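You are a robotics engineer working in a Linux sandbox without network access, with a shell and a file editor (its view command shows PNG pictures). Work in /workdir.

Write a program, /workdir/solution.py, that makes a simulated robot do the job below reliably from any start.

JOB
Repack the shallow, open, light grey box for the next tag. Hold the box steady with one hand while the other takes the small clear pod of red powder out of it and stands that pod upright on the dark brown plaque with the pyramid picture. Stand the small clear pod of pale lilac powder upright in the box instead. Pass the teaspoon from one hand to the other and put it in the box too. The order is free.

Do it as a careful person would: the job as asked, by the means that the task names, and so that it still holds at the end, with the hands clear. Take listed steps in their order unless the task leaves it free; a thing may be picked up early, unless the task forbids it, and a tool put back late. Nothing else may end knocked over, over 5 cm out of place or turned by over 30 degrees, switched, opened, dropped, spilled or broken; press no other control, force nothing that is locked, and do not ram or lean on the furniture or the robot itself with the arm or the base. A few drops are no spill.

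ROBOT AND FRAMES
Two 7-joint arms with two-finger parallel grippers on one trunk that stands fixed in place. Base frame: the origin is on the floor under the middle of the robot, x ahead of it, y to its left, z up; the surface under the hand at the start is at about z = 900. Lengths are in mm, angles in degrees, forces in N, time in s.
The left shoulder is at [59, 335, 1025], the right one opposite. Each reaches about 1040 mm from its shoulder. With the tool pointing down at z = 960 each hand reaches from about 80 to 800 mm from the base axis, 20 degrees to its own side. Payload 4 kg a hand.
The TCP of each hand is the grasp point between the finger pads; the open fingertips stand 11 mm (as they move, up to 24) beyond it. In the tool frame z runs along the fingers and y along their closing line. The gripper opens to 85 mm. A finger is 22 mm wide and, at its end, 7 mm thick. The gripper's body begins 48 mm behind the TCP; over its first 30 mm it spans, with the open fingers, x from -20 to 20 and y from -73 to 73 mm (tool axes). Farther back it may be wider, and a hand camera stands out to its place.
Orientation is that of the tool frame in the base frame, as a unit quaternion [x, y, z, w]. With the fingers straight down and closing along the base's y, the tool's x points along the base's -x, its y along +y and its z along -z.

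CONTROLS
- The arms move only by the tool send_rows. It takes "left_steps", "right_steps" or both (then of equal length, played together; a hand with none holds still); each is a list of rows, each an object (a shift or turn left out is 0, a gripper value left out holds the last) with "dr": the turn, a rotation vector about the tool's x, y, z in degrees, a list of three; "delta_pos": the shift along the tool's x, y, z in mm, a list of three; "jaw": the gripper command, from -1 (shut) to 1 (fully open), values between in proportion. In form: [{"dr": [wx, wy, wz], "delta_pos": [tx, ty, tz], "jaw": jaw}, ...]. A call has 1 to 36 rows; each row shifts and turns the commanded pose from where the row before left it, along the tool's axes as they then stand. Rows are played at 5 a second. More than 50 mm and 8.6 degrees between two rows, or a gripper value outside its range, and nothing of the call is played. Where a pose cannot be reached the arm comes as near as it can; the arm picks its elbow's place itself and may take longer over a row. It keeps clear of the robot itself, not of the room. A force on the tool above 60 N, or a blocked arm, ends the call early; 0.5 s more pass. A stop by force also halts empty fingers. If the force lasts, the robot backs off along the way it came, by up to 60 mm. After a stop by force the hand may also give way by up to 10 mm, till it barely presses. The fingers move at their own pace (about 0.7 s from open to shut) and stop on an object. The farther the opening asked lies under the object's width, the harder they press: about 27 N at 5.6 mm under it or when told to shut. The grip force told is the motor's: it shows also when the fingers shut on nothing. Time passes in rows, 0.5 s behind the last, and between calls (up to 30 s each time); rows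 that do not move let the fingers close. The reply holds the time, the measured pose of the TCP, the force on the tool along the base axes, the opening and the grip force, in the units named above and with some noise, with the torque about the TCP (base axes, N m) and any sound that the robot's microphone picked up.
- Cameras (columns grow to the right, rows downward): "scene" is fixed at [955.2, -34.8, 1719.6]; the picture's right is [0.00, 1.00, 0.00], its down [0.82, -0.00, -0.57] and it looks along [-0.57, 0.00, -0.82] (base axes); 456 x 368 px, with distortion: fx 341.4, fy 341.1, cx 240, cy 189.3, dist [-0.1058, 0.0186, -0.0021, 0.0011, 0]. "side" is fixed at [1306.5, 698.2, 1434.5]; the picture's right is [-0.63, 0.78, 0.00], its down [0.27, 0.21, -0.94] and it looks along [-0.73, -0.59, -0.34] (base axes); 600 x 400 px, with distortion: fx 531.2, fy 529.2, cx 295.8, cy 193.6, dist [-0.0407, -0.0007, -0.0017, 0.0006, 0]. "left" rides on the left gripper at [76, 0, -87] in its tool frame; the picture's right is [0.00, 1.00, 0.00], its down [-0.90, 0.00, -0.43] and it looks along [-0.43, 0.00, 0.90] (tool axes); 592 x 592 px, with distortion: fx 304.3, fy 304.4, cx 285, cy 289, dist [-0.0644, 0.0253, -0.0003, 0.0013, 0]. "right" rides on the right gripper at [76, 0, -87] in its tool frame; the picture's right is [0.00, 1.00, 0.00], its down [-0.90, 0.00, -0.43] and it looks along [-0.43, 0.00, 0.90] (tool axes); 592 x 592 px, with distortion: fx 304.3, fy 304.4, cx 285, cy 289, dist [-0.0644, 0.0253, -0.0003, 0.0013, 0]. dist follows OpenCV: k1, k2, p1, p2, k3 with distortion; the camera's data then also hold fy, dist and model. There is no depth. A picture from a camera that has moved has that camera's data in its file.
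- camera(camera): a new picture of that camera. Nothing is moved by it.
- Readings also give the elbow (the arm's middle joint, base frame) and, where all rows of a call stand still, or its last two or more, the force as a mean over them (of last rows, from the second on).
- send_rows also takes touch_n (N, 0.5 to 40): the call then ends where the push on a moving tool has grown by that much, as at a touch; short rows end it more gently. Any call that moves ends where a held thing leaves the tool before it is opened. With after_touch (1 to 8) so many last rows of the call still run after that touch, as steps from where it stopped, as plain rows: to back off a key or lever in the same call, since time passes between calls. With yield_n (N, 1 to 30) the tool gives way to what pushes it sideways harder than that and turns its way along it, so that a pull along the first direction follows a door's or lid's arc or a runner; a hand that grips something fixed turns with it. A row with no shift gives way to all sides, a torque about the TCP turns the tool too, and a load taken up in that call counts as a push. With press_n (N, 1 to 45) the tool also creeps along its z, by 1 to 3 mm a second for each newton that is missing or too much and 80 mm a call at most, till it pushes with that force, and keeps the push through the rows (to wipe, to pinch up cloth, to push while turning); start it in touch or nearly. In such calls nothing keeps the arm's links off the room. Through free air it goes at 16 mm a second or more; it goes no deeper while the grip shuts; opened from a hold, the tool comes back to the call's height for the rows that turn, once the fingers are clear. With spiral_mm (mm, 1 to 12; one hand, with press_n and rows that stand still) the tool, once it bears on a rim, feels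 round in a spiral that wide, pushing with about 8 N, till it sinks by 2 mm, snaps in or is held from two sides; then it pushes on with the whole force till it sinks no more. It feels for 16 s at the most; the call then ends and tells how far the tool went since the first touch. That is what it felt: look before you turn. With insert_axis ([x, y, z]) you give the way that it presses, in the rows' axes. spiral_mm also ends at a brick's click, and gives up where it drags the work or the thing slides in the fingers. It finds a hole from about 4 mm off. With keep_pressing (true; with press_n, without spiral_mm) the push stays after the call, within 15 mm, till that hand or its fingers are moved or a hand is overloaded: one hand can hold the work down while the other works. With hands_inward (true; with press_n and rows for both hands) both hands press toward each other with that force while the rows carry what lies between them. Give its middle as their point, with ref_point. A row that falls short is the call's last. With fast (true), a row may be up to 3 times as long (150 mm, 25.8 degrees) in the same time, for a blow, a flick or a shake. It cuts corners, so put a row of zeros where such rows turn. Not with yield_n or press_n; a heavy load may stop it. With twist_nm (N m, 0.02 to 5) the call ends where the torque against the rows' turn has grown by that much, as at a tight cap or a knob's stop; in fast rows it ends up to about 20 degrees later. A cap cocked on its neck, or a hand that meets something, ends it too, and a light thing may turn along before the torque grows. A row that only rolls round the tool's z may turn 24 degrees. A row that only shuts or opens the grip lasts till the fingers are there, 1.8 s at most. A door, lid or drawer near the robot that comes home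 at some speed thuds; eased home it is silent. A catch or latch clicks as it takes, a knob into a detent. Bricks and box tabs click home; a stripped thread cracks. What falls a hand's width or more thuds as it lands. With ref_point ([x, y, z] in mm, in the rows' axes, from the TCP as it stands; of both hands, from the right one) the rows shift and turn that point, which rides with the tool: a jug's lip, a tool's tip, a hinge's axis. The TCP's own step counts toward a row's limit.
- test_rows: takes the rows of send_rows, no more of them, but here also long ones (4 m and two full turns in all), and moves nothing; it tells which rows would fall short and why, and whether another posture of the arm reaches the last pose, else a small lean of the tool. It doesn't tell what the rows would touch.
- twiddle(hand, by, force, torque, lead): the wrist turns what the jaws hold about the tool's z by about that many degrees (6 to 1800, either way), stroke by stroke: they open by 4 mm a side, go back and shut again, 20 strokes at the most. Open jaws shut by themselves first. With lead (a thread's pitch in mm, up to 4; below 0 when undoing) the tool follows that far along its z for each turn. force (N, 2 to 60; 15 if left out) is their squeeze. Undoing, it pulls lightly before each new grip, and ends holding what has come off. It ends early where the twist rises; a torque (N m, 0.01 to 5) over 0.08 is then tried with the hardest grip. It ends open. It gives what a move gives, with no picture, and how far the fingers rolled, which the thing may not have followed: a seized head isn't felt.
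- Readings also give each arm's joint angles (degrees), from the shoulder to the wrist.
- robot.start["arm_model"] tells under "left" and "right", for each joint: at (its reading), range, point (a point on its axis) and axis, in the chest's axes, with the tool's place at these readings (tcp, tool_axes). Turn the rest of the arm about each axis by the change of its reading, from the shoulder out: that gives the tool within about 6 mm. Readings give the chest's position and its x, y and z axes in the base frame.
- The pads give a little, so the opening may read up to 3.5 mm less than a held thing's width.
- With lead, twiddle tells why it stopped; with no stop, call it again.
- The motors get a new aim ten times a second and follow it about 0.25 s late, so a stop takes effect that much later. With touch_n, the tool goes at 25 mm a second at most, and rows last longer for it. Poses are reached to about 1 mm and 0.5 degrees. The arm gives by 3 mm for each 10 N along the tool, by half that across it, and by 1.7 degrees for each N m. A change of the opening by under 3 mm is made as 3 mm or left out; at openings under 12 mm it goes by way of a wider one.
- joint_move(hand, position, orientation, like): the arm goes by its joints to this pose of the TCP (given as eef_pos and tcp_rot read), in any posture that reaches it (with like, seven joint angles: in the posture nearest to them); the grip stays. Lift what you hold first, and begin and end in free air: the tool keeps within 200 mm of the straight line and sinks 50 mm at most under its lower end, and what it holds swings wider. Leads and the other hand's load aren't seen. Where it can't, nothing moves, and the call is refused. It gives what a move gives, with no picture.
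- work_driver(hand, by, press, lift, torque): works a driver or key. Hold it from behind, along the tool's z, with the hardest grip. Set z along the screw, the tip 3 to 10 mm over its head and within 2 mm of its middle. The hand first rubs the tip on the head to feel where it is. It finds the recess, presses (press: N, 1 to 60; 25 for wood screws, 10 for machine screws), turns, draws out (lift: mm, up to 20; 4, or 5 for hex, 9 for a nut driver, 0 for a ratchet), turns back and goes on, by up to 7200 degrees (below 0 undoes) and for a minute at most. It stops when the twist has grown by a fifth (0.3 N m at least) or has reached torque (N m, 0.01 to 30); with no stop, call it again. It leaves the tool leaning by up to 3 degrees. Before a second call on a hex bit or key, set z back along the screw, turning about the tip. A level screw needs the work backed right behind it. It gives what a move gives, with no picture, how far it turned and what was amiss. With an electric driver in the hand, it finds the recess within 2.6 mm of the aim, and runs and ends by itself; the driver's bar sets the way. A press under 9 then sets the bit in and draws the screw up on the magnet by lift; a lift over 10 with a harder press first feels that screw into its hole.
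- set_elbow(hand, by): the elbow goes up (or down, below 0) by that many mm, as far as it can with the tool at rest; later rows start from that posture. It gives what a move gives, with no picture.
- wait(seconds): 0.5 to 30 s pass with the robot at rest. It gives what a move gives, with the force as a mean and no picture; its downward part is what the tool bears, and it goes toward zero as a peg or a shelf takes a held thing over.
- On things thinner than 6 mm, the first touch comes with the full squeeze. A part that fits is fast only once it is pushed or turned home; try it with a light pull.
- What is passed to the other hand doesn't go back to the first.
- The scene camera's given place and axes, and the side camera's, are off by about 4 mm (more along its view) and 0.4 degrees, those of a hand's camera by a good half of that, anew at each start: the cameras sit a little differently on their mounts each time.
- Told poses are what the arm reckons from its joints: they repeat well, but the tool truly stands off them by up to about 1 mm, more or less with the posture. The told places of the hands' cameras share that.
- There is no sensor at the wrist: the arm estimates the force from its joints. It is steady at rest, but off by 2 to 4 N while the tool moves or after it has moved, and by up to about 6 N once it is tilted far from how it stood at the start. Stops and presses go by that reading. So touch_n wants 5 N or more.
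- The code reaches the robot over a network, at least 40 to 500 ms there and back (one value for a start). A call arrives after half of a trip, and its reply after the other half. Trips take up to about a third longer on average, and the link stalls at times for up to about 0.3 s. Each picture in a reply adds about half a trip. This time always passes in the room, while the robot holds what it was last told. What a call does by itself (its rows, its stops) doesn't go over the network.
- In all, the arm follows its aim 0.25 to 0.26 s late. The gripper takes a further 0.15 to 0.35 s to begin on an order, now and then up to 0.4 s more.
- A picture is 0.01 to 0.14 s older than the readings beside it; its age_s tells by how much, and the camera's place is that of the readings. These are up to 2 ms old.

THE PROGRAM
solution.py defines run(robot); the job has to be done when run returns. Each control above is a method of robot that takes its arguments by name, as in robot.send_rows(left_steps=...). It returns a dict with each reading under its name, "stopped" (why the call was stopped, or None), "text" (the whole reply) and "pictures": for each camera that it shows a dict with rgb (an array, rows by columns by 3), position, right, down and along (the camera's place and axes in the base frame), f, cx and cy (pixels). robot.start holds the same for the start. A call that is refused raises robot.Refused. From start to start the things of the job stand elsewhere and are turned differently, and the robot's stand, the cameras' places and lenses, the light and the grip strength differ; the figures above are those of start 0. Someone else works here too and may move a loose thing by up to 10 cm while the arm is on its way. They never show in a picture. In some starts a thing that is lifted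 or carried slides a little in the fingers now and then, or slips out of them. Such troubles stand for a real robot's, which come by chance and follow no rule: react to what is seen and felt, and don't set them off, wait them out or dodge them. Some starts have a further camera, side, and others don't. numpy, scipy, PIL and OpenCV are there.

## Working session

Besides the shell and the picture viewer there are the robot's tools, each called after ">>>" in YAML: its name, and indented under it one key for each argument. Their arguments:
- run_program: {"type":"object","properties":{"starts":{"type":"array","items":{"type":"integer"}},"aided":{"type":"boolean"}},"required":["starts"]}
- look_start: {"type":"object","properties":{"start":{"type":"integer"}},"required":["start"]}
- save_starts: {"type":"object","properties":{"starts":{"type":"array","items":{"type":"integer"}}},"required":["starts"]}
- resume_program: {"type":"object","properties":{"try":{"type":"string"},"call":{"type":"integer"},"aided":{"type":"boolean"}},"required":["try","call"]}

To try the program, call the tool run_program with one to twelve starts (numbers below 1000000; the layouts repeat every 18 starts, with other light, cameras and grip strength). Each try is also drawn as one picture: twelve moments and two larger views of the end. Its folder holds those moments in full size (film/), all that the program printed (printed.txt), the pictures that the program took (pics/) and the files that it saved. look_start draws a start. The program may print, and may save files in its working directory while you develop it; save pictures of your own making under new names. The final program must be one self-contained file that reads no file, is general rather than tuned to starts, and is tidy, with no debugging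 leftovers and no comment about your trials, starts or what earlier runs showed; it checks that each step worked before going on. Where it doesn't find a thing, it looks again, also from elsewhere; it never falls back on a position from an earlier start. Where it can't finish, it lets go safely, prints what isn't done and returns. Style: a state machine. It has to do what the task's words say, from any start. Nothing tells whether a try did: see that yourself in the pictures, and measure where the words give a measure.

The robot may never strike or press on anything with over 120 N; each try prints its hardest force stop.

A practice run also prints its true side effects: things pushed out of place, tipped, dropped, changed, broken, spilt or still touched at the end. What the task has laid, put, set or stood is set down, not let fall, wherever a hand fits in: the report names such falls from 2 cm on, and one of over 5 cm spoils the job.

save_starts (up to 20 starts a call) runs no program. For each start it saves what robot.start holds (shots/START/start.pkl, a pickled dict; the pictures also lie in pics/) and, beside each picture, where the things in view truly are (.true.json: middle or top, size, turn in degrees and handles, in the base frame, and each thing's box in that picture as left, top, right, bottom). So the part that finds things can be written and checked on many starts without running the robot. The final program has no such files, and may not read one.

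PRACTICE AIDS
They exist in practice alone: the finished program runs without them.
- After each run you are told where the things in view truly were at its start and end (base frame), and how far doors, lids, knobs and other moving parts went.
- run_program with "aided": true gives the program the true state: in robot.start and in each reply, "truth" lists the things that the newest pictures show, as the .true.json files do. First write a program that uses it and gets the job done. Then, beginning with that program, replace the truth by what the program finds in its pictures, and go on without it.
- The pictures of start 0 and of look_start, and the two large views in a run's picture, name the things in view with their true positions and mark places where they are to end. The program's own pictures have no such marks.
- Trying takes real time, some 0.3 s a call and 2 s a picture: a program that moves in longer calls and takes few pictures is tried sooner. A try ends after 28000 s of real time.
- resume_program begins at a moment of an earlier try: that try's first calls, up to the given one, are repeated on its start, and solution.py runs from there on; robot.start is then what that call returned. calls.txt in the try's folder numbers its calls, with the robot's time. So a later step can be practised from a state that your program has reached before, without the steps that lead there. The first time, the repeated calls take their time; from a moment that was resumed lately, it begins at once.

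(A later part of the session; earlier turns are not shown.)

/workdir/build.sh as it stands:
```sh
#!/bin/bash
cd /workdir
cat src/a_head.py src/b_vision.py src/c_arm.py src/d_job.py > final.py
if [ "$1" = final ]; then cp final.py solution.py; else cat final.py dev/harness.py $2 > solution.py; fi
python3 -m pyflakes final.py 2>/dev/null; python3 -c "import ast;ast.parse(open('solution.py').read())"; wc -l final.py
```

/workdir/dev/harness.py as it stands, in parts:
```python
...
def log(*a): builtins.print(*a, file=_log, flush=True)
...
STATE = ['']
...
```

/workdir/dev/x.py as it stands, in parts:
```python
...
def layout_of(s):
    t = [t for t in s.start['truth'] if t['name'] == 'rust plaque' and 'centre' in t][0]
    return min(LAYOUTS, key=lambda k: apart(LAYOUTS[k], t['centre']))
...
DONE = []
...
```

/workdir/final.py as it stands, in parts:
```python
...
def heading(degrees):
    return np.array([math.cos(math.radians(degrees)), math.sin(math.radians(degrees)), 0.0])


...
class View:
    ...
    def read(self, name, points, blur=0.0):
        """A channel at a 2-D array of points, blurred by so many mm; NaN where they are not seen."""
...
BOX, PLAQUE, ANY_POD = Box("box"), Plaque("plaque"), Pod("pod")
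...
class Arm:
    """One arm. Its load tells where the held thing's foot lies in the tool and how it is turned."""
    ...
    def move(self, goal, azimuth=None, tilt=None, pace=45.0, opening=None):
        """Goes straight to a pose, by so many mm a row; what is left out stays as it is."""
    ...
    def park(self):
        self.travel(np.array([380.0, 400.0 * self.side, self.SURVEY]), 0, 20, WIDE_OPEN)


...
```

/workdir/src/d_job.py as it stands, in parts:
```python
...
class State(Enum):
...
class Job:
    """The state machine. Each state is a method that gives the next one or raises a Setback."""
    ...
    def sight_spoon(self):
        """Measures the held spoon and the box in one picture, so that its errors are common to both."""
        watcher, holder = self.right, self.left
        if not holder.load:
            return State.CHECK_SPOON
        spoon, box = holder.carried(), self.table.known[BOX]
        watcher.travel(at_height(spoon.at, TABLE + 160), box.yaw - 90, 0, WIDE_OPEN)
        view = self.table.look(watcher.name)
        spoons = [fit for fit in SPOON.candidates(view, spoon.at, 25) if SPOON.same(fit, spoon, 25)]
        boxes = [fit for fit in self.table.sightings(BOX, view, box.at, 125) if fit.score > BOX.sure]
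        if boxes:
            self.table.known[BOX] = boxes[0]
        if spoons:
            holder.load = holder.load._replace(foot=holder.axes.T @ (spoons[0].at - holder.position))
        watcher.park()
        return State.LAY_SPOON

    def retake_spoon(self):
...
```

View /workdir/dev/boxmove.png

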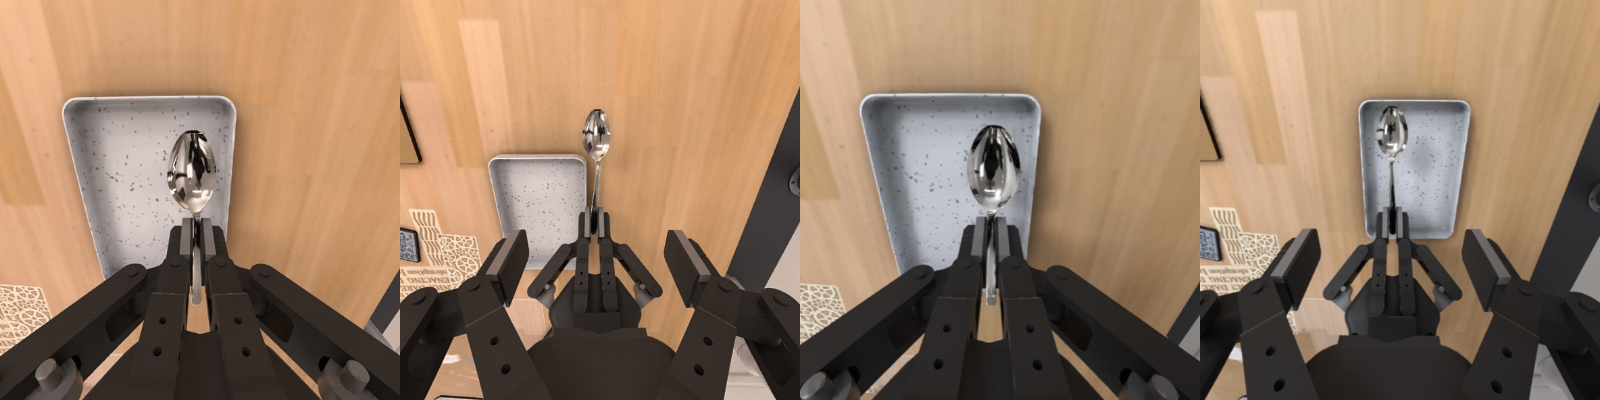

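```bash
cd /workdir && sed -n '/STATE pass_spoon/,$p' runs/011_start101/log.txt | cut -c1-130 | head -48; cat > dev/f3.py <<'E'
FAULTS = {}
_snd = Arm._send
def _snd2(self, rows, **o):
    r = _snd(self, rows, **o)
    if STATE[0] in ('pass_spoon', 'sight_spoon'):
        rep = self.robot._r.camera(camera='scene')
        log('      WATCH', [(t['name'], t['centre']) for t in rep.get('truth', []) if t['name'] in ('powder tray', 'teaspoon') and 'centre' in t])
    return r
Arm._send = _snd2
E
cat dev/inject_base.py dev/f3.py > dev/x.py; ./build.sh dev dev/x.py
```

```text
STATE pass_spoon
   46 t75 send_ r n=7 [424.7, -120.3, 973.2] gap 5.9 F [-0.7, -0.4, -1.0] j [29, 20, -1, 97, 0, 64, -119]  
   47 cam right pic 14
      T teaspoon [424.0, -113.0, 953.0] yaw -88.0 tilt 5
      see box [([445.1, -114.9, 900.0], 2.6, 0.75), ([446.7, -162.2, 900.0], 3.1, 0.56), ([447.2, -169.5, 900.0], 0.9, 0.55)]
   48 t79 send_ l n=13 [424.5, -27.7, 1007.3] gap 30.4 F [-1.9, 0.2, -1.0] j [-107, -40, -99, 100, -73, 88, -70]  
   49 t82 send_ l n=12 touch [423.5, -60.7, 958.2] gap 30.4 F [-2.0, -0.5, 0.3] j [-106, -46, -103, 102, -80, 83, -68]  
   50 t83 send_ l n=1 [423.3, -60.7, 958.1] gap 8.9 F [-3.0, -0.7, 0.0] j [-106, -46, -103, 103, -80, 83, -68]  
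   51 t84 send_ r n=1 [424.5, -120.4, 973.5] gap 24.1 F [0.5, -0.7, -0.5] j [29, 19, -1, 97, 0, 64, -119]  
   52 t85 send_ r n=2 [424.3, -120.2, 1000.0] gap 24.1 F [-1.6, 0.7, -2.2] j [29, 18, -1, 94, 0, 68, -119]  
STATE sight_spoon
   53 t86 send_ r n=2 [424.4, -114.7, 1059.5] gap 85.1 F [-3.2, -0.2, -0.5] j [30, 16, -1, 85, 0, 79, -119]  
   54 cam right pic 15
      T powder tray [467.0, -61.0, 911.0] yaw -89.0 tilt 0
      see box [([464.5, -65.2, 900.0], 1.2, 0.73), ([471.3, -63.2, 900.0], -8.1, 0.57), ([467.1, -56.6, 900.0], -0.8, 0.56)]
   55 t90 send_ r n=11 [381.3, -400.1, 1160.7] gap 85.1 F [-0.5, 2.0, -0.7] j [43, -20, 40, 100, 14, 75, -4]  
STATE lay_spoon
      INJECTED DROP left
   56 t94 send_ l n=1 [438.5, -62.7, 959.1] gap 9.2 F [-1.5, -1.0, -0.2] j [-108, -46, -104, 100, -80, 84, -52]  
!! LAY_SPOON: injected: the held thing left the tool
STATE carry_spoon
   57 t94 send_ r n=1 [380.7, -399.4, 1159.7] gap 85.1 F [-0.8, 0.6, -0.2] j [43, -20, 39, 100, 14, 75, -4]  
   58 t96 send_ l n=3 [437.8, -11.3, 958.6] gap 9.2 F [-1.1, -1.5, -0.4] j [-112, -45, -102, 104, -78, 86, -61]  
   59 cam left pic 16
      T powder tray [485.0, -23.0, 911.0] yaw -95.0 tilt 0
      T teaspoon [435.0, -83.0, 924.0] yaw -94.0 tilt 17
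      see box [([483.8, -26.4, 900.0], -4.6, 0.76), ([483.5, -27.1, 900.0], -4.6, 0.76), ([485.2, -5.5, 900.0], -5.0, 0.66)]
   60 t97 send_ l n=2 [461.9, 29.4, 958.0] gap 9.2 F [-1.7, -1.7, -0.1] j [-122, -46, -105, 100, -75, 92, -53]  
   61 cam left pic 17
      T powder tray [504.0, 12.0, 911.0] yaw -101.0 tilt 0
      T teaspoon [452.0, -41.0, 924.0] yaw -100.0 tilt 17
      see box [([501.7, 9.3, 900.0], -11.3, 0.75), ([501.3, 8.8, 900.0], -11.4, 0.75), ([508.9, 35.5, 900.0], -18.1, 0.51)]
   62 t98 send_ l n=2 [486.7, 66.3, 958.8] gap 8.9 F [-2.5, -1.6, -0.2] j [-132, -48, -108, 92, -72, 99, -46]  
   63 cam left pic 18
      T powder tray [522.0, 45.0, 911.0] yaw -105.0 tilt 0
      T teaspoon [468.0, -3.0, 926.0] yaw -107.0 tilt 16
      see box [([519.3, 40.5, 900.0], -15.0, 0.71), ([518.7, 38.2, 900.0], -15.0, 0.69), ([525.8, 66.5, 900.0], -14.4, 0.61)]
   64 t99 send_ l n=2 [508.5, 100.8, 957.7] gap 8.9 F [-1.6, -0.8, -0.5] j [-138, -50, -110, 88, -70, 102, -42]  
   65 cam left pic 19
      T powder tray [534.0, 85.0, 911.0] yaw -101.0 tilt 0
      T red powder jar [466.0, 326.0, 928.0] yaw -77.0 tilt 0
      T rust plaque [464.0, 326.0, 907.0] yaw 31.0 tilt 0
      T teaspoon [486.0, 33.0, 926.0] yaw -110.0 tilt 16
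      see box [([530.3, 81.2, 900.0], -10.8, 0.71), ([529.5, 77.4, 900.0], -10.9, 0.7), ([534.6, 105.4, 900.0], -11.5, 0.62)]
   66 cam scene pic 20
      see box [([530.7, 79.4, 900.0], -6.9, 0.6)]
   67 t101 send_ l n=2 [511.7, 135.0, 959.0] gap 8.9 F [-2.3, -1.5, -0.6] j [-141, -48, -109, 92, -70, 100, -42]  
   68 cam left pic 21
1046 final.py
```

>>> run_program:
  starts: [514229]
  aided: true

```text
start 514229: the program ran to its end; ended at 149 s after 105 calls; force stops 0; side effects: none; picture: runs/020_start514229/film.png
truly, at the start (base frame, mm): powder tray middle [450.0, -60.0, 911.0], turned -90.0 degrees; red powder jar middle [450.0, -30.0, 918.0], turned -90.0 degrees; rust plaque middle [454.0, 330.0, 907.0], turned 62.0 degrees; lilac powder jar middle [815.0, 92.0, 914.0], turned 160.0 degrees; powder tray top [450.0, -60.0, 904.0], turned -90.0 degrees; teaspoon middle [651.0, -259.0, 907.0], turned -128.0 degrees; red powder lid middle [450.0, -30.0, 929.0], turned -90.0 degrees; long board middle [675.0, -130.0, 903.0], turned -90.0 degrees; gear stencil middle [638.0, 168.0, 901.0], its own corners [[617.0, 295.0, 902.0], [597.0, 46.0, 900.0], [659.0, 41.0, 901.0], [679.0, 290.0, 902.0]], 100% lying open; heat tool middle [615.0, -375.0, 928.0], turned -90.0 degrees; heat tool switch middle [650.0, -375.0, 961.0], slid to 0.0 (shut 0.0, open 12.0); wave stencil middle [669.0, 54.0, 900.0], its own corners [[651.0, 110.0, 901.0], [647.0, 0.0, 900.0], [687.0, -1.0, 900.0], [691.0, 109.0, 901.0]], 100% lying open
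truly, at the end (base frame, mm): powder tray middle [449.0, -66.0, 911.0], turned -89.0 degrees; red powder jar middle [450.0, 330.0, 928.0], turned -91.0 degrees; rust plaque middle [454.0, 330.0, 907.0], turned 62.0 degrees; lilac powder jar middle [469.0, -85.0, 918.0], turned 158.0 degrees; powder tray top [449.0, -66.0, 904.0], turned -89.0 degrees; teaspoon middle [424.0, -65.0, 911.0], turned -92.0 degrees; red powder lid middle [450.0, 330.0, 939.0], turned -91.0 degrees; heat tool switch middle [650.0, -375.0, 961.0], slid to 0.0 (shut 0.0, open 12.0); heat tool middle [615.0, -375.0, 928.0], turned -90.0 degrees; wooden rubbing stick middle [645.0, 542.0, 902.0], turned -142.0 degrees; lilac powder lid middle [469.0, -85.0, 929.0], turned 158.0 degrees; gear stencil middle [638.0, 168.0, 901.0], its own corners [[617.0, 295.0, 902.0], [597.0, 46.0, 900.0], [659.0, 41.0, 901.0], [679.0, 290.0, 902.0]], 100% lying open
truly, parts that move: heat tool switch slides from 0 (shut) to 12 (open) mm: 0 at the start, 0 to 0 on the way, 0 at the end
```

```bash
cd /workdir && sed -n '/STATE pass_spoon/,/STATE lay_spoon/p' runs/020_start514229/log.txt | cut -c1-130
```

```text
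STATE pass_spoon
   45 t79 send_ r n=8 [419.0, -69.7, 972.4] gap 6.5 F [0.8, 0.0, 0.1] j [29, 23, -9, 92, 4, 66, -130]  
      WATCH [('powder tray', [449.0, -66.0, 911.0]), ('teaspoon', [419.0, -65.0, 954.0])]
   46 cam right pic 14
      T teaspoon [419.0, -65.0, 953.0] yaw -88.0 tilt 16
      see box [([444.4, -61.6, 900.0], 2.3, 0.73), ([441.2, -60.3, 900.0], 8.1, 0.59), ([446.6, -111.8, 900.0], 0.8, 0.52)]
   47 t83 send_ l n=13 [419.1, 23.1, 1007.7] gap 30.0 F [-1.7, -0.6, -1.2] j [-15, 23, -48, 104, -18, 45, -107]  
      WATCH [('powder tray', [449.0, -66.0, 911.0]), ('teaspoon', [420.0, -65.0, 953.0])]
   48 t86 send_ l n=12 touch [418.8, -10.2, 957.8] gap 30.0 F [-1.2, -0.5, 0.4] j [-7, 28, -45, 108, -17, 33, -108]  
      WATCH [('powder tray', [449.0, -66.0, 911.0]), ('teaspoon', [420.0, -65.0, 953.0])]
   49 t88 send_ l n=1 [419.1, -10.1, 958.1] gap 9.1 F [-1.7, -1.6, 1.0] j [-7, 28, -45, 108, -17, 33, -108]  
      WATCH [('powder tray', [449.0, -66.0, 911.0]), ('teaspoon', [420.0, -65.0, 953.0])]
   50 t89 send_ r n=1 [419.4, -70.1, 972.4] gap 24.7 F [0.4, -0.1, 0.8] j [29, 23, -9, 92, 4, 66, -130]  
      WATCH [('powder tray', [449.0, -66.0, 911.0]), ('teaspoon', [420.0, -65.0, 953.0])]
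   51 t90 send_ r n=2 [419.3, -70.2, 1000.0] gap 24.7 F [0.3, 1.0, -1.5] j [29, 21, -9, 89, 4, 70, -129]  
      WATCH [('powder tray', [449.0, -66.0, 911.0]), ('teaspoon', [419.0, -65.0, 953.0])]
STATE sight_spoon
   52 t92 send_ r n=2 [419.9, -64.1, 1059.7] gap 84.7 F [-1.0, 0.4, 1.2] j [30, 19, -10, 81, 3, 80, -127]  
      WATCH [('powder tray', [449.0, -66.0, 911.0]), ('teaspoon', [419.0, -65.0, 953.0])]
   53 cam right pic 15
      see box [([445.3, -63.7, 900.0], -1.7, 0.78), ([444.9, -35.9, 900.0], -0.4, 0.53), ([443.9, -5.4, 900.0], 1.0, 0.49)]
   54 t96 send_ r n=11 [380.6, -399.3, 1161.7] gap 84.7 F [1.7, 2.1, 0.7] j [33, -17, 34, 100, 9, 75, 1]  
      WATCH [('powder tray', [449.0, -66.0, 911.0]), ('teaspoon', [419.0, -66.0, 953.0])]
STATE lay_spoon
```

```bash
cd /workdir && cat > dev/f4.py <<'E'
FAULTS = {}
_ss = Job.sight_spoon
def _ss2(self):
    if DONE or not self.left.load: return _ss(self)
    DONE.append(1)
    box0, p0, load0 = self.table.known[BOX], self.left.position, self.left.load
    self.right.park()
    for a in range(0, 360, 30):
        d = 100 * heading(a)
        self.left.move(p0 - d, pace=20)
        self.table.known[BOX] = box0._replace(at=box0.at - d); self.left.load = load0
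        _ss(self)
        log('      OFFSET', a, 'err', (self.table.known[BOX].at - box0.at).round(1), round(self.table.known[BOX].yaw, 1), round(self.table.known[BOX].score, 2))
    self.left.move(p0, pace=20); self.table.known[BOX] = box0; self.left.load = load0
    return _ss(self)
Job.sight_spoon = _ss2
E
cat dev/inject_base.py dev/f4.py > dev/x.py; ./build.sh dev dev/x.py
```

```text
1046 final.py
```

>>> run_program:
  starts: [131,137]
  aided: true

```text
start 131: the program ran to its end; ended at 258 s after 147 calls; force stops 0; side effects: none; picture: runs/021_start131/film.png
truly, at the start (base frame, mm): powder tray middle [450.0, -60.0, 911.0], turned -90.0 degrees; red powder jar middle [450.0, -30.0, 918.0], turned -90.0 degrees; rust plaque middle [454.0, 330.0, 907.0], turned 62.0 degrees; lilac powder jar middle [815.0, 92.0, 914.0], turned 160.0 degrees; powder tray top [450.0, -60.0, 904.0], turned -90.0 degrees; teaspoon middle [651.0, -259.0, 907.0], turned -128.0 degrees; red powder lid middle [450.0, -30.0, 929.0], turned -90.0 degrees; long board middle [675.0, -130.0, 903.0], turned -90.0 degrees; gear stencil middle [638.0, 168.0, 901.0], its own corners [[617.0, 295.0, 902.0], [597.0, 46.0, 900.0], [659.0, 41.0, 901.0], [679.0, 290.0, 902.0]], 100% lying open; wave stencil middle [669.0, 54.0, 900.0], its own corners [[651.0, 110.0, 901.0], [647.0, 0.0, 900.0], [687.0, -1.0, 900.0], [691.0, 109.0, 901.0]], 100% lying open
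truly, at the end (base frame, mm): powder tray middle [450.0, -58.0, 911.0], turned -90.0 degrees; red powder jar middle [453.0, 331.0, 928.0], turned -90.0 degrees; rust plaque middle [454.0, 330.0, 907.0], turned 62.0 degrees; lilac powder jar middle [471.0, -78.0, 918.0], turned 156.0 degrees; powder tray top [450.0, -58.0, 904.0], turned -90.0 degrees; teaspoon middle [425.0, -56.0, 911.0], turned -90.0 degrees; red powder lid middle [453.0, 331.0, 939.0], turned -90.0 degrees; heat tool switch middle [650.0, -375.0, 961.0], slid to 0.0 (shut 0.0, open 12.0); heat tool middle [615.0, -375.0, 928.0], turned -90.0 degrees; wooden rubbing stick middle [645.0, 542.0, 902.0], turned -142.0 degrees; lilac powder lid middle [471.0, -78.0, 929.0], turned 156.0 degrees; gear stencil middle [638.0, 168.0, 901.0], its own corners [[617.0, 295.0, 902.0], [597.0, 46.0, 900.0], [659.0, 41.0, 901.0], [679.0, 290.0, 902.0]], 100% lying open
truly, parts that move: heat tool switch slides from 0 (shut) to 12 (open) mm: 0 at the start, 0 to 0 on the way, 0 at the end; red ink pad lid turns from 0 (shut) to 180 (open) degrees: 180 at the start, 180 to 180 on the way, 180 at the end

start 137: the program ran to its end; ended at 259 s after 149 calls; force stops 0; side effects: none; picture: runs/021_start137/film.png
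truly, at the start (base frame, mm): powder tray middle [450.0, -110.0, 911.0], turned -90.0 degrees; red powder jar middle [450.0, -80.0, 918.0], turned -90.0 degrees; rust plaque middle [456.0, 305.0, 907.0], turned 18.0 degrees; lilac powder jar middle [815.0, 42.0, 914.0], turned 160.0 degrees; powder tray top [450.0, -110.0, 904.0], turned -90.0 degrees; teaspoon middle [497.0, -289.0, 907.0], turned -36.0 degrees; red powder lid middle [450.0, -80.0, 929.0], turned -90.0 degrees; gear stencil middle [638.0, 118.0, 901.0], its own corners [[617.0, 245.0, 902.0], [597.0, -4.0, 900.0], [659.0, -9.0, 901.0], [679.0, 240.0, 902.0]], 100% lying open; wave stencil middle [669.0, 4.0, 900.0], its own corners [[651.0, 60.0, 901.0], [647.0, -50.0, 900.0], [687.0, -51.0, 900.0], [691.0, 59.0, 901.0]], 100% lying open; word stencil middle [734.0, 146.0, 901.0], its own corners [[642.0, 229.0, 901.0], [649.0, 57.0, 900.0], [826.0, 64.0, 900.0], [820.0, 236.0, 901.0]], 100% lying open; blue art tile middle [738.0, 7.0, 902.0], turned -105.0 degrees; long board middle [675.0, -180.0, 903.0], turned -90.0 degrees
truly, at the end (base frame, mm): powder tray middle [448.0, -112.0, 911.0], turned -89.0 degrees; red powder jar middle [457.0, 302.0, 928.0], turned -90.0 degrees; rust plaque middle [456.0, 305.0, 907.0], turned 18.0 degrees; lilac powder jar middle [471.0, -133.0, 918.0], turned 161.0 degrees; powder tray top [448.0, -112.0, 904.0], turned -89.0 degrees; teaspoon middle [416.0, -109.0, 911.0], turned -92.0 degrees; red powder lid middle [457.0, 302.0, 939.0], turned -90.0 degrees; heat tool switch middle [650.0, -425.0, 961.0], slid to 0.0 (shut 0.0, open 12.0); heat tool middle [615.0, -425.0, 928.0], turned -90.0 degrees; lilac powder lid middle [471.0, -133.0, 929.0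], turned 161.0 degrees; wooden rubbing stick middle [645.0, 492.0, 902.0], turned -142.0 degrees; rub-on transfer sheet middle [596.0, 689.0, 901.0], its own corners [[474.0, 729.0, 900.0], [518.0, 587.0, 901.0], [718.0, 649.0, 902.0], [675.0, 790.0, 900.0]], 100% lying open; frosted table mat middle [740.0, 441.0, 901.0], turned -90.0 degrees; brown craft sheet middle [742.0, 438.0, 901.0], its own corners [[593.0, 639.0, 901.0], [592.0, 239.0, 901.0], [891.0, 238.0, 901.0], [892.0, 638.0, 901.0]], 100% lying open; long board middle [675.0, -180.0, 903.0], turned -90.0 degrees
truly, parts that move: heat tool switch slides from 0 (shut) to 12 (open) mm: 0 at the start, 0 to 0 on the way, 0 at the end
```

```bash
cd /workdir && for s in 131 137; do echo == $s; sed -n '/STATE sight_spoon/,/STATE lay_spoon/p' runs/021_start$s/log.txt | grep -E "OFFSET|see box|!!" | cut -c1-150; done
```

```text
== 131
      see box [([451.7, -60.0, 900.0], -0.4, 0.9), ([456.3, -63.5, 900.0], 8.1, 0.54), ([452.3, -47.4, 900.0], -0.7, 0.54)]
      OFFSET 0 err [-0.4 -0.1  0. ] -0.4 0.9
      see box [([452.5, -61.4, 900.0], 0.0, 0.84), ([452.5, -45.9, 900.0], -0.3, 0.5), ([452.2, -71.7, 900.0], -0.4, 0.47)]
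      OFFSET 30 err [ 0.4 -1.6  0. ] 0.0 0.84
      see box [([451.5, -60.5, 900.0], -0.3, 0.72), ([458.0, -59.7, 900.0], -8.1, 0.62), ([444.6, -64.0, 900.0], 8.1, 0.59)]
      OFFSET 60 err [-0.6 -0.7  0. ] -0.3 0.72
      see box [([451.2, -60.8, 900.0], 0.9, 0.68), ([451.2, -60.8, 900.0], 0.9, 0.68), ([459.6, -60.8, 900.0], -10.2, 0.54)]
      OFFSET 90 err [-0.8 -1.   0. ] 0.9 0.68
      see box [([452.1, -61.2, 900.0], 0.0, 0.78), ([456.9, -61.2, 900.0], -8.1, 0.57)]
      OFFSET 120 err [ 0.  -1.4  0. ] 0.0 0.78
      see box [([452.2, -62.0, 900.0], -0.6, 0.75), ([447.9, -61.5, 900.0], 8.1, 0.6), ([465.4, -56.5, 900.0], -20.0, 0.45)]
      OFFSET 150 err [ 0.1 -2.1  0. ] -0.6 0.75
      see box [([452.5, -61.0, 900.0], -0.8, 0.88), ([452.7, -35.6, 900.0], -0.5, 0.52), ([452.7, 5.4, 900.0], -1.1, 0.48)]
      OFFSET 180 err [ 0.4 -1.2  0. ] -0.8 0.88
      see box [([452.7, -61.3, 900.0], -1.1, 0.82), ([452.2, -83.7, 900.0], -1.1, 0.5), ([452.9, -49.9, 900.0], -0.7, 0.47)]
      OFFSET 210 err [ 0.6 -1.5  0. ] -1.1 0.82
      see box [([452.5, -60.3, 900.0], 0.0, 0.92), ([452.2, -53.3, 900.0], 0.0, 0.66), ([455.4, -59.1, 900.0], 8.1, 0.57)]
      OFFSET 240 err [ 0.4 -0.5  0. ] 0.0 0.92
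      see box [([452.6, -60.2, 900.0], 0.0, 0.9), ([449.8, -59.2, 900.0], -8.1, 0.62), ([452.6, -79.2, 900.0], -0.4, 0.55)]
      OFFSET 270 err [ 0.5 -0.4  0. ] 0.0 0.9
      see box [([451.9, -58.8, 900.0], -0.8, 0.87), ([451.9, -94.5, 900.0], -1.5, 0.52), ([451.8, -44.0, 900.0], -0.3, 0.49)]
      OFFSET 300 err [-0.1  1.   0. ] -0.8 0.87
      see box [([451.6, -59.9, 900.0], -0.6, 0.92), ([452.2, -100.5, 900.0], -0.6, 0.51), ([452.1, -123.7, 900.0], -0.9, 0.47)]
      OFFSET 330 err [-0.5 -0.1  0. ] -0.6 0.92
      see box [([452.0, -60.5, 900.0], 0.0, 0.92), ([452.2, -7.8, 900.0], -1.1, 0.52), ([452.0, -76.1, 900.0], -0.6, 0.47)]
== 137
      see box [([445.8, -114.0, 900.0], -0.8, 0.76), ([443.0, -112.3, 900.0], 8.1, 0.56), ([446.9, -102.3, 900.0], -1.0, 0.54)]
      OFFSET 0 err [-3.5 -3.7  0. ] -0.8 0.76
      see box [([446.2, -114.5, 900.0], 0.0, 0.83), ([447.3, -104.3, 900.0], -0.6, 0.54), ([418.7, -142.2, 900.0], -89.4, 0.47)]
      OFFSET 30 err [-3.  -4.3  0. ] 0.0 0.83
      see box [([446.8, -114.7, 900.0], 1.1, 0.71), ([429.9, -110.7, 900.0], 18.5, 0.45), ([423.1, -116.6, 900.0], 28.1, 0.4)]
      OFFSET 60 err [-2.4 -4.5  0. ] 1.1 0.71
      see box [([449.5, -114.9, 900.0], 0.0, 0.64)]
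      OFFSET 90 err [ 0.3 -4.7  0. ] 0.0 0.64
      see box [([453.6, -114.7, 900.0], 0.1, 0.67), ([435.7, -112.4, 900.0], 18.1, 0.43)]
      OFFSET 120 err [ 4.4 -4.5  0. ] 0.1 0.67
      see box [([455.6, -114.2, 900.0], 0.8, 0.72), ([455.8, -112.3, 900.0], 0.1, 0.67), ([449.8, -113.7, 900.0], 8.1, 0.62)]
      OFFSET 150 err [ 6.4 -4.   0. ] 0.8 0.72
      see box [([453.8, -113.0, 900.0], 1.8, 0.71), ([455.3, -85.9, 900.0], -1.8, 0.46), ([455.7, -43.4, 900.0], -0.4, 0.45)]
      OFFSET 180 err [ 4.6 -2.8  0. ] 1.8 0.71
      see box [([455.5, -111.3, 900.0], -3.1, 0.7), ([462.6, -110.3, 900.0], 9.8, 0.47), ([453.9, -144.1, 900.0], -1.2, 0.45)]
      OFFSET 210 err [ 6.3 -1.   0. ] -3.1 0.7
      see box [([452.2, -113.2, 900.0], 1.8, 0.8), ([454.0, -152.6, 900.0], 1.1, 0.51), ([462.9, -117.7, 900.0], 18.1, 0.41)]
      OFFSET 240 err [ 2.9 -3.   0. ] 1.8 0.8
      see box [([450.3, -113.0, 900.0], 2.0, 0.8), ([451.4, -130.4, 900.0], -0.2, 0.52), ([451.5, -97.7, 900.0], 0.7, 0.45)]
      OFFSET 270 err [ 1.1 -2.7  0. ] 2.0 0.8
      see box [([448.4, -113.6, 900.0], 0.1, 0.82), ([448.1, -158.1, 900.0], 0.0, 0.49), ([435.2, -112.1, 900.0], 18.1, 0.43)]
      OFFSET 300 err [-0.8 -3.4  0. ] 0.1 0.82
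      see box [([446.2, -111.9, 900.0], 0.3, 0.79), ([446.3, -128.7, 900.0], 0.4, 0.54), ([447.0, -172.7, 900.0], 0.6, 0.49)]
      OFFSET 330 err [-3.  -1.7  0. ] 0.3 0.79
      see box [([449.5, -112.7, 900.0], -1.2, 0.73), ([451.4, -96.1, 900.0], 0.4, 0.52), ([451.0, -66.3, 900.0], 1.3, 0.48)]
```

```bash
cd /workdir && python3 - <<'E'
p='src/d_job.py'
s=open(p).read()
old='''        watcher.park()
        return State.LAY_SPOON
'''
assert s.count(old)==1
s=s.replace(old,'''        watcher.park()
        return State.LAY_SPOON if boxes else State.CARRY_SPOON
''')
open(p,'w').write(s)
E
cat > dev/f5.py <<'E'
FAULTS = {}
OFF = {5: (90, 95), 11: (270, 95), 17: (0, 0), 3: (200, 80)}
_ss = Job.sight_spoon
def _ss2(self):
    if DONE or not self.left.load: return _ss(self)
    DONE.append(1)
    a, r = OFF[layout_of(self.table.robot)]; d = r * heading(a)
    box0 = self.table.known[BOX]
    self.right.park(); self.left.move(self.left.position - d, pace=20)
    self.table.known[BOX] = box0._replace(at=box0.at - d)
    old = BOX.sure; BOX.sure = 9
    try: return _ss(self)
    finally: BOX.sure = old
Job.sight_spoon = _ss2
E
cat dev/inject_base.py dev/f5.py > dev/x.py; ./build.sh dev dev/x.py
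```

```text
1046 final.py
```

>>> run_program:
  starts: [149,155,161,147]
  aided: true

```text
start 149: the program ran to its end; ended at 166 s after 104 calls; force stops 0; side effects: none; picture: runs/022_start149/film.png
truly, at the start (base frame, mm): powder tray middle [450.0, -60.0, 911.0], turned -90.0 degrees; red powder jar middle [450.0, -30.0, 918.0], turned -90.0 degrees; rust plaque middle [454.0, 330.0, 907.0], turned 62.0 degrees; lilac powder jar middle [815.0, 92.0, 914.0], turned 160.0 degrees; powder tray top [450.0, -60.0, 904.0], turned -90.0 degrees; teaspoon middle [651.0, -259.0, 907.0], turned -128.0 degrees; red powder lid middle [450.0, -30.0, 929.0], turned -90.0 degrees; gear stencil middle [638.0, 168.0, 901.0], its own corners [[617.0, 295.0, 902.0], [597.0, 46.0, 900.0], [659.0, 41.0, 901.0], [679.0, 290.0, 902.0]], 100% lying open; wave stencil middle [669.0, 54.0, 900.0], its own corners [[651.0, 110.0, 901.0], [647.0, 0.0, 900.0], [687.0, -1.0, 900.0], [691.0, 109.0, 901.0]], 100% lying open; long board middle [675.0, -130.0, 903.0], turned -90.0 degrees; word stencil middle [734.0, 196.0, 901.0], its own corners [[642.0, 279.0, 901.0], [649.0, 107.0, 900.0], [826.0, 114.0, 900.0], [820.0, 286.0, 901.0]], 100% lying open; heat tool middle [615.0, -375.0, 928.0], turned -90.0 degrees; heat tool switch middle [650.0, -375.0, 961.0], slid to 0.0 (shut 0.0, open 12.0)
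truly, at the end (base frame, mm): powder tray middle [447.0, -62.0, 911.0], turned -89.0 degrees; red powder jar middle [453.0, 329.0, 928.0], turned -90.0 degrees; rust plaque middle [454.0, 330.0, 907.0], turned 62.0 degrees; lilac powder jar middle [469.0, -83.0, 918.0], turned 158.0 degrees; powder tray top [447.0, -62.0, 904.0], turned -89.0 degrees; teaspoon middle [417.0, -65.0, 911.0], turned -91.0 degrees; red powder lid middle [453.0, 329.0, 939.0], turned -90.0 degrees; heat tool switch middle [650.0, -375.0, 961.0], slid to 0.0 (shut 0.0, open 12.0); heat tool middle [615.0, -375.0, 928.0], turned -90.0 degrees; wooden rubbing stick middle [645.0, 542.0, 902.0], turned -142.0 degrees; lilac powder lid middle [469.0, -83.0, 929.0], turned 158.0 degrees; gear stencil middle [638.0, 168.0, 901.0], its own corners [[617.0, 295.0, 902.0], [597.0, 46.0, 900.0], [659.0, 41.0, 901.0], [679.0, 290.0, 902.0]], 100% lying open
truly, parts that move: heat tool switch slides from 0 (shut) to 12 (open) mm: 0 at the start, 0 to 0 on the way, 0 at the end; red ink pad lid turns from 0 (shut) to 180 (open) degrees: 180 at the start, 180 to 180 on the way, 180 at the end

start 155: the program ran to its end; ended at 183 s after 104 calls; force stops 0; side effects: none; picture: runs/022_start155/film.png
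truly, at the start (base frame, mm): powder tray middle [450.0, -110.0, 911.0], turned -90.0 degrees; red powder jar middle [450.0, -80.0, 918.0], turned -90.0 degrees; rust plaque middle [456.0, 305.0, 907.0], turned 18.0 degrees; lilac powder jar middle [815.0, 42.0, 914.0], turned 160.0 degrees; powder tray top [450.0, -110.0, 904.0], turned -90.0 degrees; teaspoon middle [497.0, -289.0, 907.0], turned -36.0 degrees; red powder lid middle [450.0, -80.0, 929.0], turned -90.0 degrees; long board middle [675.0, -180.0, 903.0], turned -90.0 degrees; gear stencil middle [638.0, 118.0, 901.0], its own corners [[617.0, 245.0, 902.0], [597.0, -4.0, 900.0], [659.0, -9.0, 901.0], [679.0, 240.0, 902.0]], 100% lying open
truly, at the end (base frame, mm): powder tray middle [450.0, -111.0, 911.0], turned -90.0 degrees; red powder jar middle [457.0, 305.0, 928.0], turned -90.0 degrees; rust plaque middle [456.0, 305.0, 907.0], turned 18.0 degrees; lilac powder jar middle [472.0, -132.0, 918.0], turned 160.0 degrees; powder tray top [450.0, -111.0, 904.0], turned -90.0 degrees; teaspoon middle [419.0, -115.0, 911.0], turned -93.0 degrees; red powder lid middle [457.0, 305.0, 939.0], turned -90.0 degrees; heat tool switch middle [650.0, -425.0, 961.0], slid to 0.0 (shut 0.0, open 12.0); heat tool middle [615.0, -425.0, 928.0], turned -90.0 degrees; lilac powder lid middle [472.0, -132.0, 929.0], turned 160.0 degrees; wooden rubbing stick middle [645.0, 492.0, 902.0], turned -142.0 degrees; rub-on transfer sheet middle [596.0, 689.0, 901.0], its own corners [[474.0, 729.0, 900.0], [518.0, 587.0, 901.0], [718.0, 649.0, 902.0], [675.0, 790.0, 900.0]], 100% lying open; frosted table mat middle [740.0, 441.0, 901.0], turned -90.0 degrees; brown craft sheet middle [742.0, 438.0, 901.0],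 its own corners [[593.0, 639.0, 901.0], [592.0, 239.0, 901.0], [891.0, 238.0, 901.0], [892.0, 638.0, 901.0]], 100% lying open; long board middle [675.0, -180.0, 903.0], turned -90.0 degrees
truly, parts that move: heat tool switch slides from 0 (shut) to 12 (open) mm: 0 at the start, 0 to 0 on the way, 0 at the end

start 161: the program ran to its end; ended at 189 s after 111 calls; force stops 0; side effects: none; picture: runs/022_start161/film.png
truly, at the start (base frame, mm): powder tray middle [450.0, -110.0, 911.0], turned -90.0 degrees; red powder jar middle [450.0, -80.0, 918.0], turned -90.0 degrees; rust plaque middle [457.0, 298.0, 907.0], turned -33.0 degrees; lilac powder jar middle [815.0, 42.0, 914.0], turned 160.0 degrees; powder tray top [450.0, -110.0, 904.0], turned -90.0 degrees; teaspoon middle [411.0, -289.0, 907.0], turned -68.0 degrees; red powder lid middle [450.0, -80.0, 929.0], turned -90.0 degrees; gear stencil middle [638.0, 118.0, 901.0], its own corners [[617.0, 245.0, 902.0], [597.0, -4.0, 900.0], [659.0, -9.0, 901.0], [679.0, 240.0, 902.0]], 100% lying open; long board middle [675.0, -180.0, 903.0], turned -90.0 degrees; wave stencil middle [669.0, 4.0, 900.0], its own corners [[651.0, 60.0, 901.0], [647.0, -50.0, 900.0], [687.0, -51.0, 900.0], [691.0, 59.0, 901.0]], 100% lying open; heat tool switch middle [650.0, -425.0, 961.0], slid to 0.0 (shut 0.0, open 12.0); heat tool middle [615.0, -425.0, 928.0], turned -90.0 degrees; word stencil middle [734.0, 146.0, 901.0], its own corners [[642.0, 229.0, 901.0], [648.0, 57.0, 900.0], [826.0, 64.0, 900.0], [820.0, 236.0, 901.0]], 100% lying open; blue art tile middle [738.0, 7.0, 902.0], turned -105.0 degrees; remedy word stamp middle [770.0, -168.0, 912.0], turned -103.0 degrees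; wooden rubbing stick middle [645.0, 493.0, 902.0], turned -142.0 degrees
truly, at the end (base frame, mm): powder tray middle [449.0, -113.0, 911.0], turned -89.0 degrees; red powder jar middle [459.0, 298.0, 928.0], turned -89.0 degrees; rust plaque middle [457.0, 298.0, 907.0], turned -33.0 degrees; lilac powder jar middle [471.0, -131.0, 918.0], turned 161.0 degrees; powder tray top [449.0, -113.0, 904.0], turned -89.0 degrees; teaspoon middle [419.0, -118.0, 911.0], turned -90.0 degrees; red powder lid middle [459.0, 298.0, 939.0], turned -89.0 degrees; heat tool switch middle [650.0, -425.0, 961.0], slid to 0.0 (shut 0.0, open 12.0); heat tool middle [615.0, -425.0, 928.0], turned -90.0 degrees; lilac powder lid middle [471.0, -131.0, 929.0], turned 161.0 degrees; wooden rubbing stick middle [645.0, 493.0, 902.0], turned -142.0 degrees; rub-on transfer sheet middle [596.0, 689.0, 901.0], its own corners [[474.0, 729.0, 900.0], [518.0, 587.0, 901.0], [718.0, 649.0, 902.0], [675.0, 790.0, 900.0]], 100% lying open; frosted table mat middle [740.0, 441.0, 901.0], turned -90.0 degrees; brown craft sheet middle [742.0, 439.0, 901.0], its own corners [[593.0, 639.0, 901.0], [592.0, 239.0, 901.0], [891.0, 238.0, 901.0], [892.0, 638.0, 901.0]], 100% lying open; long board middle [675.0, -180.0, 903.0], turned -90.0 degrees
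truly, parts that move: heat tool switch slides from 0 (shut) to 12 (open) mm: 0 at the start, 0 to 0 on the way, 0 at the end
TAKE_SPOON: the teaspoon is no longer between the fingers

start 147: the program ran to its end; ended at 158 s after 107 calls; force stops 0; side effects: none; picture: runs/022_start147/film.png
truly, at the start (base frame, mm): powder tray middle [450.0, -110.0, 911.0], turned -90.0 degrees; red powder jar middle [450.0, -80.0, 918.0], turned -90.0 degrees; rust plaque middle [447.0, 284.0, 907.0], turned 138.0 degrees; lilac powder jar middle [815.0, 42.0, 914.0], turned 160.0 degrees; powder tray top [450.0, -110.0, 904.0], turned -90.0 degrees; teaspoon middle [456.0, -417.0, 907.0], turned 92.0 degrees; red powder lid middle [450.0, -80.0, 929.0], turned -90.0 degrees; gear stencil middle [638.0, 118.0, 901.0], its own corners [[617.0, 245.0, 902.0], [597.0, -4.0, 900.0], [659.0, -9.0, 901.0], [679.0, 240.0, 902.0]], 100% lying open; wave stencil middle [669.0, 4.0, 900.0], its own corners [[651.0, 60.0, 901.0], [647.0, -50.0, 900.0], [687.0, -51.0, 900.0], [691.0, 59.0, 901.0]], 100% lying open; word stencil middle [734.0, 146.0, 901.0], its own corners [[642.0, 229.0, 901.0], [649.0, 57.0, 900.0], [826.0, 64.0, 900.0], [820.0, 236.0, 901.0]], 100% lying open; blue art tile middle [738.0, 7.0, 902.0], turned -105.0 degrees; lilac powder lid middle [815.0, 42.0, 925.0], turned 160.0 degrees
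truly, at the end (base frame, mm): powder tray middle [450.0, -114.0, 911.0], turned -90.0 degrees; red powder jar middle [446.0, 284.0, 928.0], turned -90.0 degrees; rust plaque middle [447.0, 284.0, 907.0], turned 138.0 degrees; lilac powder jar middle [472.0, -138.0, 918.0], turned 160.0 degrees; powder tray top [450.0, -114.0, 904.0], turned -90.0 degrees; teaspoon middle [424.0, -118.0, 911.0], turned -88.0 degrees; red powder lid middle [446.0, 284.0, 939.0], turned -90.0 degrees; heat tool switch middle [650.0, -425.0, 961.0], slid to 0.0 (shut 0.0, open 12.0); heat tool middle [615.0, -425.0, 928.0], turned -90.0 degrees; lilac powder lid middle [472.0, -138.0, 929.0], turned 160.0 degrees; wooden rubbing stick middle [645.0, 492.0, 902.0], turned -142.0 degrees; rub-on transfer sheet middle [596.0, 689.0, 901.0], its own corners [[474.0, 729.0, 900.0], [518.0, 587.0, 901.0], [718.0, 649.0, 902.0], [675.0, 790.0, 900.0]], 100% lying open; frosted table mat middle [740.0, 441.0, 901.0], turned -90.0 degrees; brown craft sheet middle [742.0, 438.0, 901.0], its own corners [[593.0, 639.0, 901.0], [592.0, 239.0, 901.0], [891.0, 238.0, 901.0], [892.0, 638.0, 901.0]], 100% lying open; long board middle [675.0, -180.0, 903.0], turned -90.0 degrees
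truly, parts that move: heat tool switch slides from 0 (shut) to 12 (open) mm: 0 at the start, 0 to 0 on the way, 0 at the end
STAND_LILAC: the lilac pod met something over the box
```

```bash
cd /workdir && for s in 149 155 161 147; do echo == $s; sed -n '/STATE carry_spoon/,/STATE choose/p' runs/022_start$s/log.txt | cut -c1-105; done
```

```text
== 149
STATE carry_spoon
   57 t106 send_ l n=1 [420.7, -108.5, 958.4] gap 8.9 F [-0.7, -0.2, 0.7] j [12, 32, -36, 97, -13, 33, -1
   58 cam left pic 16
      T teaspoon [421.0, -158.0, 953.0] yaw -91.0 tilt 1
      see box [([448.9, -56.6, 900.0], -0.7, 0.72), ([447.9, -59.8, 900.0], 1.7, 0.65), ([448.2, -107.8, 
   59 t108 send_ l n=5 [421.4, -3.3, 958.4] gap 8.9 F [-1.8, -0.3, 0.3] j [-8, 29, -45, 107, -16, 35, -10
   60 cam left pic 17
      T teaspoon [422.0, -53.0, 953.0] yaw -91.0 tilt 1
      see box [([447.6, -70.7, 900.0], -0.7, 0.66), ([441.0, -71.8, 900.0], -8.1, 0.53)]
   61 t110 send_ l n=1 [420.1, -16.4, 958.1] gap 8.9 F [-1.4, 0.0, 0.1] j [-5, 29, -43, 106, -16, 35, -10
   62 cam left pic 18
      T teaspoon [420.0, -66.0, 952.0] yaw -91.0 tilt 1
      see box [([447.7, -68.8, 900.0], -0.3, 0.7), ([447.6, -68.8, 900.0], -0.8, 0.7), ([448.4, -9.1, 900
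STATE lay_spoon
   63 t111 send_ l n=2 [420.6, -17.6, 963.8] gap 8.9 F [0.0, -0.1, -0.3] j [6, 26, -35, 100, -9, 43, -121
   64 t114 send_ l n=13 touch [418.6, -18.2, 932.3] gap 8.9 F [-0.2, 0.2, 0.5] j [7, 29, -34, 103, -8, 38
   65 t116 send_ l n=1 [418.7, -18.3, 932.3] gap 26.7 F [0.1, 0.2, 0.8] j [7, 29, -34, 103, -8, 38, -119]
   66 t117 send_ l n=3 [418.4, 13.6, 999.6] gap 26.7 F [-0.7, -0.8, -0.1] j [0, 22, -37, 100, -10, 49, -1
STATE check_spoon
   67 t118 send_ r n=1 [379.5, -400.1, 1160.8] gap 85.3 F [-1.7, 0.2, -0.7] j [37, -19, 36, 100, 11, 74, 
   68 t121 send_ l n=13 [359.9, -70.1, 1030.3] gap 85.3 F [-1.1, -1.0, 1.0] j [36, 26, -44, 86, 39, 72, -
   69 cam left pic 19
      T powder tray [447.0, -62.0, 911.0] yaw -89.0 tilt 0
      T teaspoon [417.0, -65.0, 911.0] yaw -91.0 tilt 0
      see teaspoon [([417.2, -66.6, 904.0], -92.2, 0.82)]
   70 t123 send_ l n=1 [387.8, -68.3, 1029.6] gap 85.3 F [-1.5, 0.0, 0.8] j [34, 28, -42, 84, 40, 72, -84
   71 cam left pic 20
      see box [([447.9, -62.7, 900.0], 0.8, 0.96), ([447.8, -49.8, 900.0], 0.8, 0.47), ([448.3, -78.8, 90
STATE choose
== 155
STATE carry_spoon
   57 t112 send_ l n=1 [422.8, 34.8, 959.7] gap 8.8 F [1.6, 2.5, -0.3] j [-17, 29, -50, 109, -15, 37, -10
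   58 cam left pic 16
      T teaspoon [423.0, -16.0, 953.0] yaw -91.0 tilt 1
      see box []
   59 cam scene pic 17
      see box [([445.9, -117.9, 900.0], -1.0, 0.65), ([448.9, -119.7, 900.0], -8.1, 0.53)]
   60 t115 send_ l n=4 [418.1, -62.8, 959.4] gap 8.8 F [1.7, 0.7, -1.1] j [2, 31, -43, 102, -13, 33, -116
   61 cam left pic 18
      T teaspoon [417.0, -114.0, 953.0] yaw -91.0 tilt 1
      see box [([448.9, -120.3, 900.0], -3.0, 0.61), ([459.7, -122.7, 900.0], 8.5, 0.49), ([452.6, -57.3,
STATE lay_spoon
   62 t117 send_ l n=2 [424.0, -67.1, 962.3] gap 8.8 F [1.1, 0.6, -1.0] j [14, 30, -33, 94, -4, 44, -126]
   63 t120 send_ l n=12 touch [422.0, -66.8, 933.9] gap 8.8 F [1.5, 0.6, -0.8] j [14, 32, -33, 96, -4, 40
   64 t122 send_ l n=1 [422.5, -67.3, 933.9] gap 26.8 F [1.0, 0.6, -0.4] j [14, 32, -33, 96, -4, 40, -124
   65 t123 send_ l n=3 [424.1, -36.5, 1001.0] gap 26.8 F [0.9, 0.8, -1.6] j [8, 26, -36, 93, -6, 51, -123
STATE check_spoon
   66 t125 send_ r n=1 [380.8, -400.7, 1159.3] gap 85.2 F [1.4, 0.4, 0.4] j [52, -23, 43, 101, 19, 76, -1
   67 t128 send_ l n=12 [360.7, -118.8, 1030.5] gap 84.8 F [1.3, 2.0, -0.3] j [44, 31, -39, 78, 40, 76, -
   68 cam left pic 19
      T teaspoon [419.0, -115.0, 911.0] yaw -93.0 tilt 0
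      see teaspoon [([419.8, -117.2, 904.0], -95.3, 0.64)]
   69 t131 send_ l n=1 [388.6, -119.7, 1029.3] gap 84.8 F [0.1, 0.6, -1.4] j [41, 33, -40, 75, 41, 76, -8
   70 cam left pic 20
      see box [([450.4, -111.8, 900.0], 0.0, 0.91), ([450.2, -95.2, 900.0], 0.0, 0.46), ([450.1, -124.7, 
STATE choose
== 161
STATE carry_spoon
   67 t126 send_ l n=1 [421.6, -59.2, 959.1] gap 8.8 F [2.3, 0.0, -2.0] j [2, 31, -42, 103, -12, 33, -117
   68 t126 send_ l n=1 [421.9, -58.0, 957.4] gap 8.8 F [1.6, -0.3, -0.6] j [1, 31, -42, 103, -13, 33, -11
   69 cam left pic 19
      T teaspoon [422.0, -110.0, 953.0] yaw -90.0 tilt 3
      see box [([447.8, -125.2, 900.0], 1.8, 0.66), ([447.0, -47.8, 900.0], -0.4, 0.53), ([440.3, -126.5,
   70 t128 send_ l n=1 [422.1, -71.0, 958.6] gap 8.8 F [1.6, 0.8, -0.1] j [5, 30, -40, 102, -12, 32, -120
   71 cam left pic 20
      T teaspoon [423.0, -123.0, 953.0] yaw -89.0 tilt 4
      see box [([446.7, -121.6, 900.0], 0.1, 0.72), ([447.0, -63.7, 900.0], -0.2, 0.62), ([451.6, -124.5,
STATE lay_spoon
   72 t130 send_ l n=2 [421.3, -70.5, 963.0] gap 8.8 F [0.7, 0.6, -1.2] j [14, 29, -33, 95, -4, 43, -129]
   73 t133 send_ l n=13 touch [421.2, -70.1, 933.2] gap 8.8 F [1.0, -0.3, -0.7] j [16, 32, -32, 97, -4, 3
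   74 t135 send_ l n=1 [421.1, -69.7, 932.8] gap 26.8 F [0.3, 0.4, -0.6] j [15, 32, -32, 97, -4, 38, -128
   75 t136 send_ l n=3 [420.8, -38.9, 999.4] gap 26.8 F [0.7, 0.1, -0.9] j [9, 25, -36, 94, -6, 49, -126]
STATE check_spoon
   76 t137 send_ r n=1 [380.4, -400.1, 1160.4] gap 85.2 F [-0.2, 1.3, -1.9] j [41, -19, 39, 100, 13, 75, 
   77 t141 send_ l n=13 [359.0, -122.3, 1030.4] gap 85.2 F [0.2, 0.7, -0.4] j [44, 31, -39, 78, 40, 76, -
   78 cam left pic 21
      T teaspoon [419.0, -118.0, 911.0] yaw -90.0 tilt 5
      see teaspoon [([417.4, -114.9, 904.0], -91.2, 0.76)]
   79 t143 send_ l n=1 [386.9, -121.0, 1030.3] gap 85.2 F [0.2, 0.6, -0.5] j [42, 33, -38, 74, 40, 76, -8
   80 cam left pic 22
      see box [([446.8, -110.0, 900.0], 1.2, 0.92), ([446.5, -94.2, 900.0], 0.4, 0.48), ([447.2, -124.0, 
STATE choose
== 147
STATE carry_spoon
   58 t102 send_ l n=1 [498.6, -31.0, 958.9] gap 8.7 F [0.2, 1.3, -1.8] j [-1, 36, -39, 92, -11, 42, -111
   59 t103 send_ l n=1 [497.1, -30.4, 958.9] gap 8.7 F [0.7, -0.9, -2.2] j [-1, 36, -39, 92, -11, 41, -11
   60 cam left pic 16
      T teaspoon [497.0, -84.0, 954.0] yaw -90.0 tilt 10
      see box [([453.9, -130.0, 900.0], 0.7, 0.57)]
   61 t105 send_ l n=4 [427.3, -75.4, 958.9] gap 8.7 F [1.2, 2.7, -0.2] j [6, 32, -40, 100, -12, 33, -119
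   62 cam left pic 17
      T teaspoon [427.0, -129.0, 954.0] yaw -89.0 tilt 10
      see box [([452.3, -119.7, 900.0], 1.1, 0.78), ([451.5, -68.7, 900.0], 0.3, 0.65), ([448.8, -119.8, 
STATE lay_spoon
   63 t106 send_ l n=2 [426.9, -67.8, 962.8] gap 8.7 F [1.0, -1.0, -1.7] j [15, 29, -31, 94, -6, 43, -128
   64 t109 send_ l n=12 touch [425.2, -67.6, 932.8] gap 8.7 F [0.2, 1.0, -0.1] j [16, 31, -30, 98, -5, 38
   65 t110 send_ l n=1 [425.2, -67.5, 932.8] gap 26.7 F [0.2, 1.2, -0.4] j [16, 31, -30, 98, -5, 38, -128
   66 t111 send_ l n=3 [424.0, -36.2, 999.4] gap 26.7 F [0.6, 2.5, 0.0] j [11, 24, -32, 95, -9, 48, -125]
STATE check_spoon
   67 t112 send_ r n=1 [379.6, -399.9, 1159.7] gap 85.2 F [0.1, 1.0, -1.4] j [74, -33, 46, 101, 33, 85, -
   68 t115 send_ l n=13 [365.0, -120.1, 1029.8] gap 85.2 F [0.8, 2.5, -0.2] j [44, 31, -38, 77, 40, 75, -
   69 cam left pic 18
      T teaspoon [424.0, -118.0, 911.0] yaw -88.0 tilt 18
      see teaspoon [([426.0, -120.8, 904.0], -88.6, 0.76)]
   70 t117 send_ l n=1 [392.3, -119.8, 1029.9] gap 85.2 F [0.4, 1.7, -0.2] j [42, 33, -37, 74, 40, 76, -8
   71 cam left pic 19
      see box [([452.2, -116.1, 900.0], 0.4, 0.94), ([452.2, -111.8, 900.0], 0.8, 0.7), ([452.1, -121.6, 
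STATE choose
```

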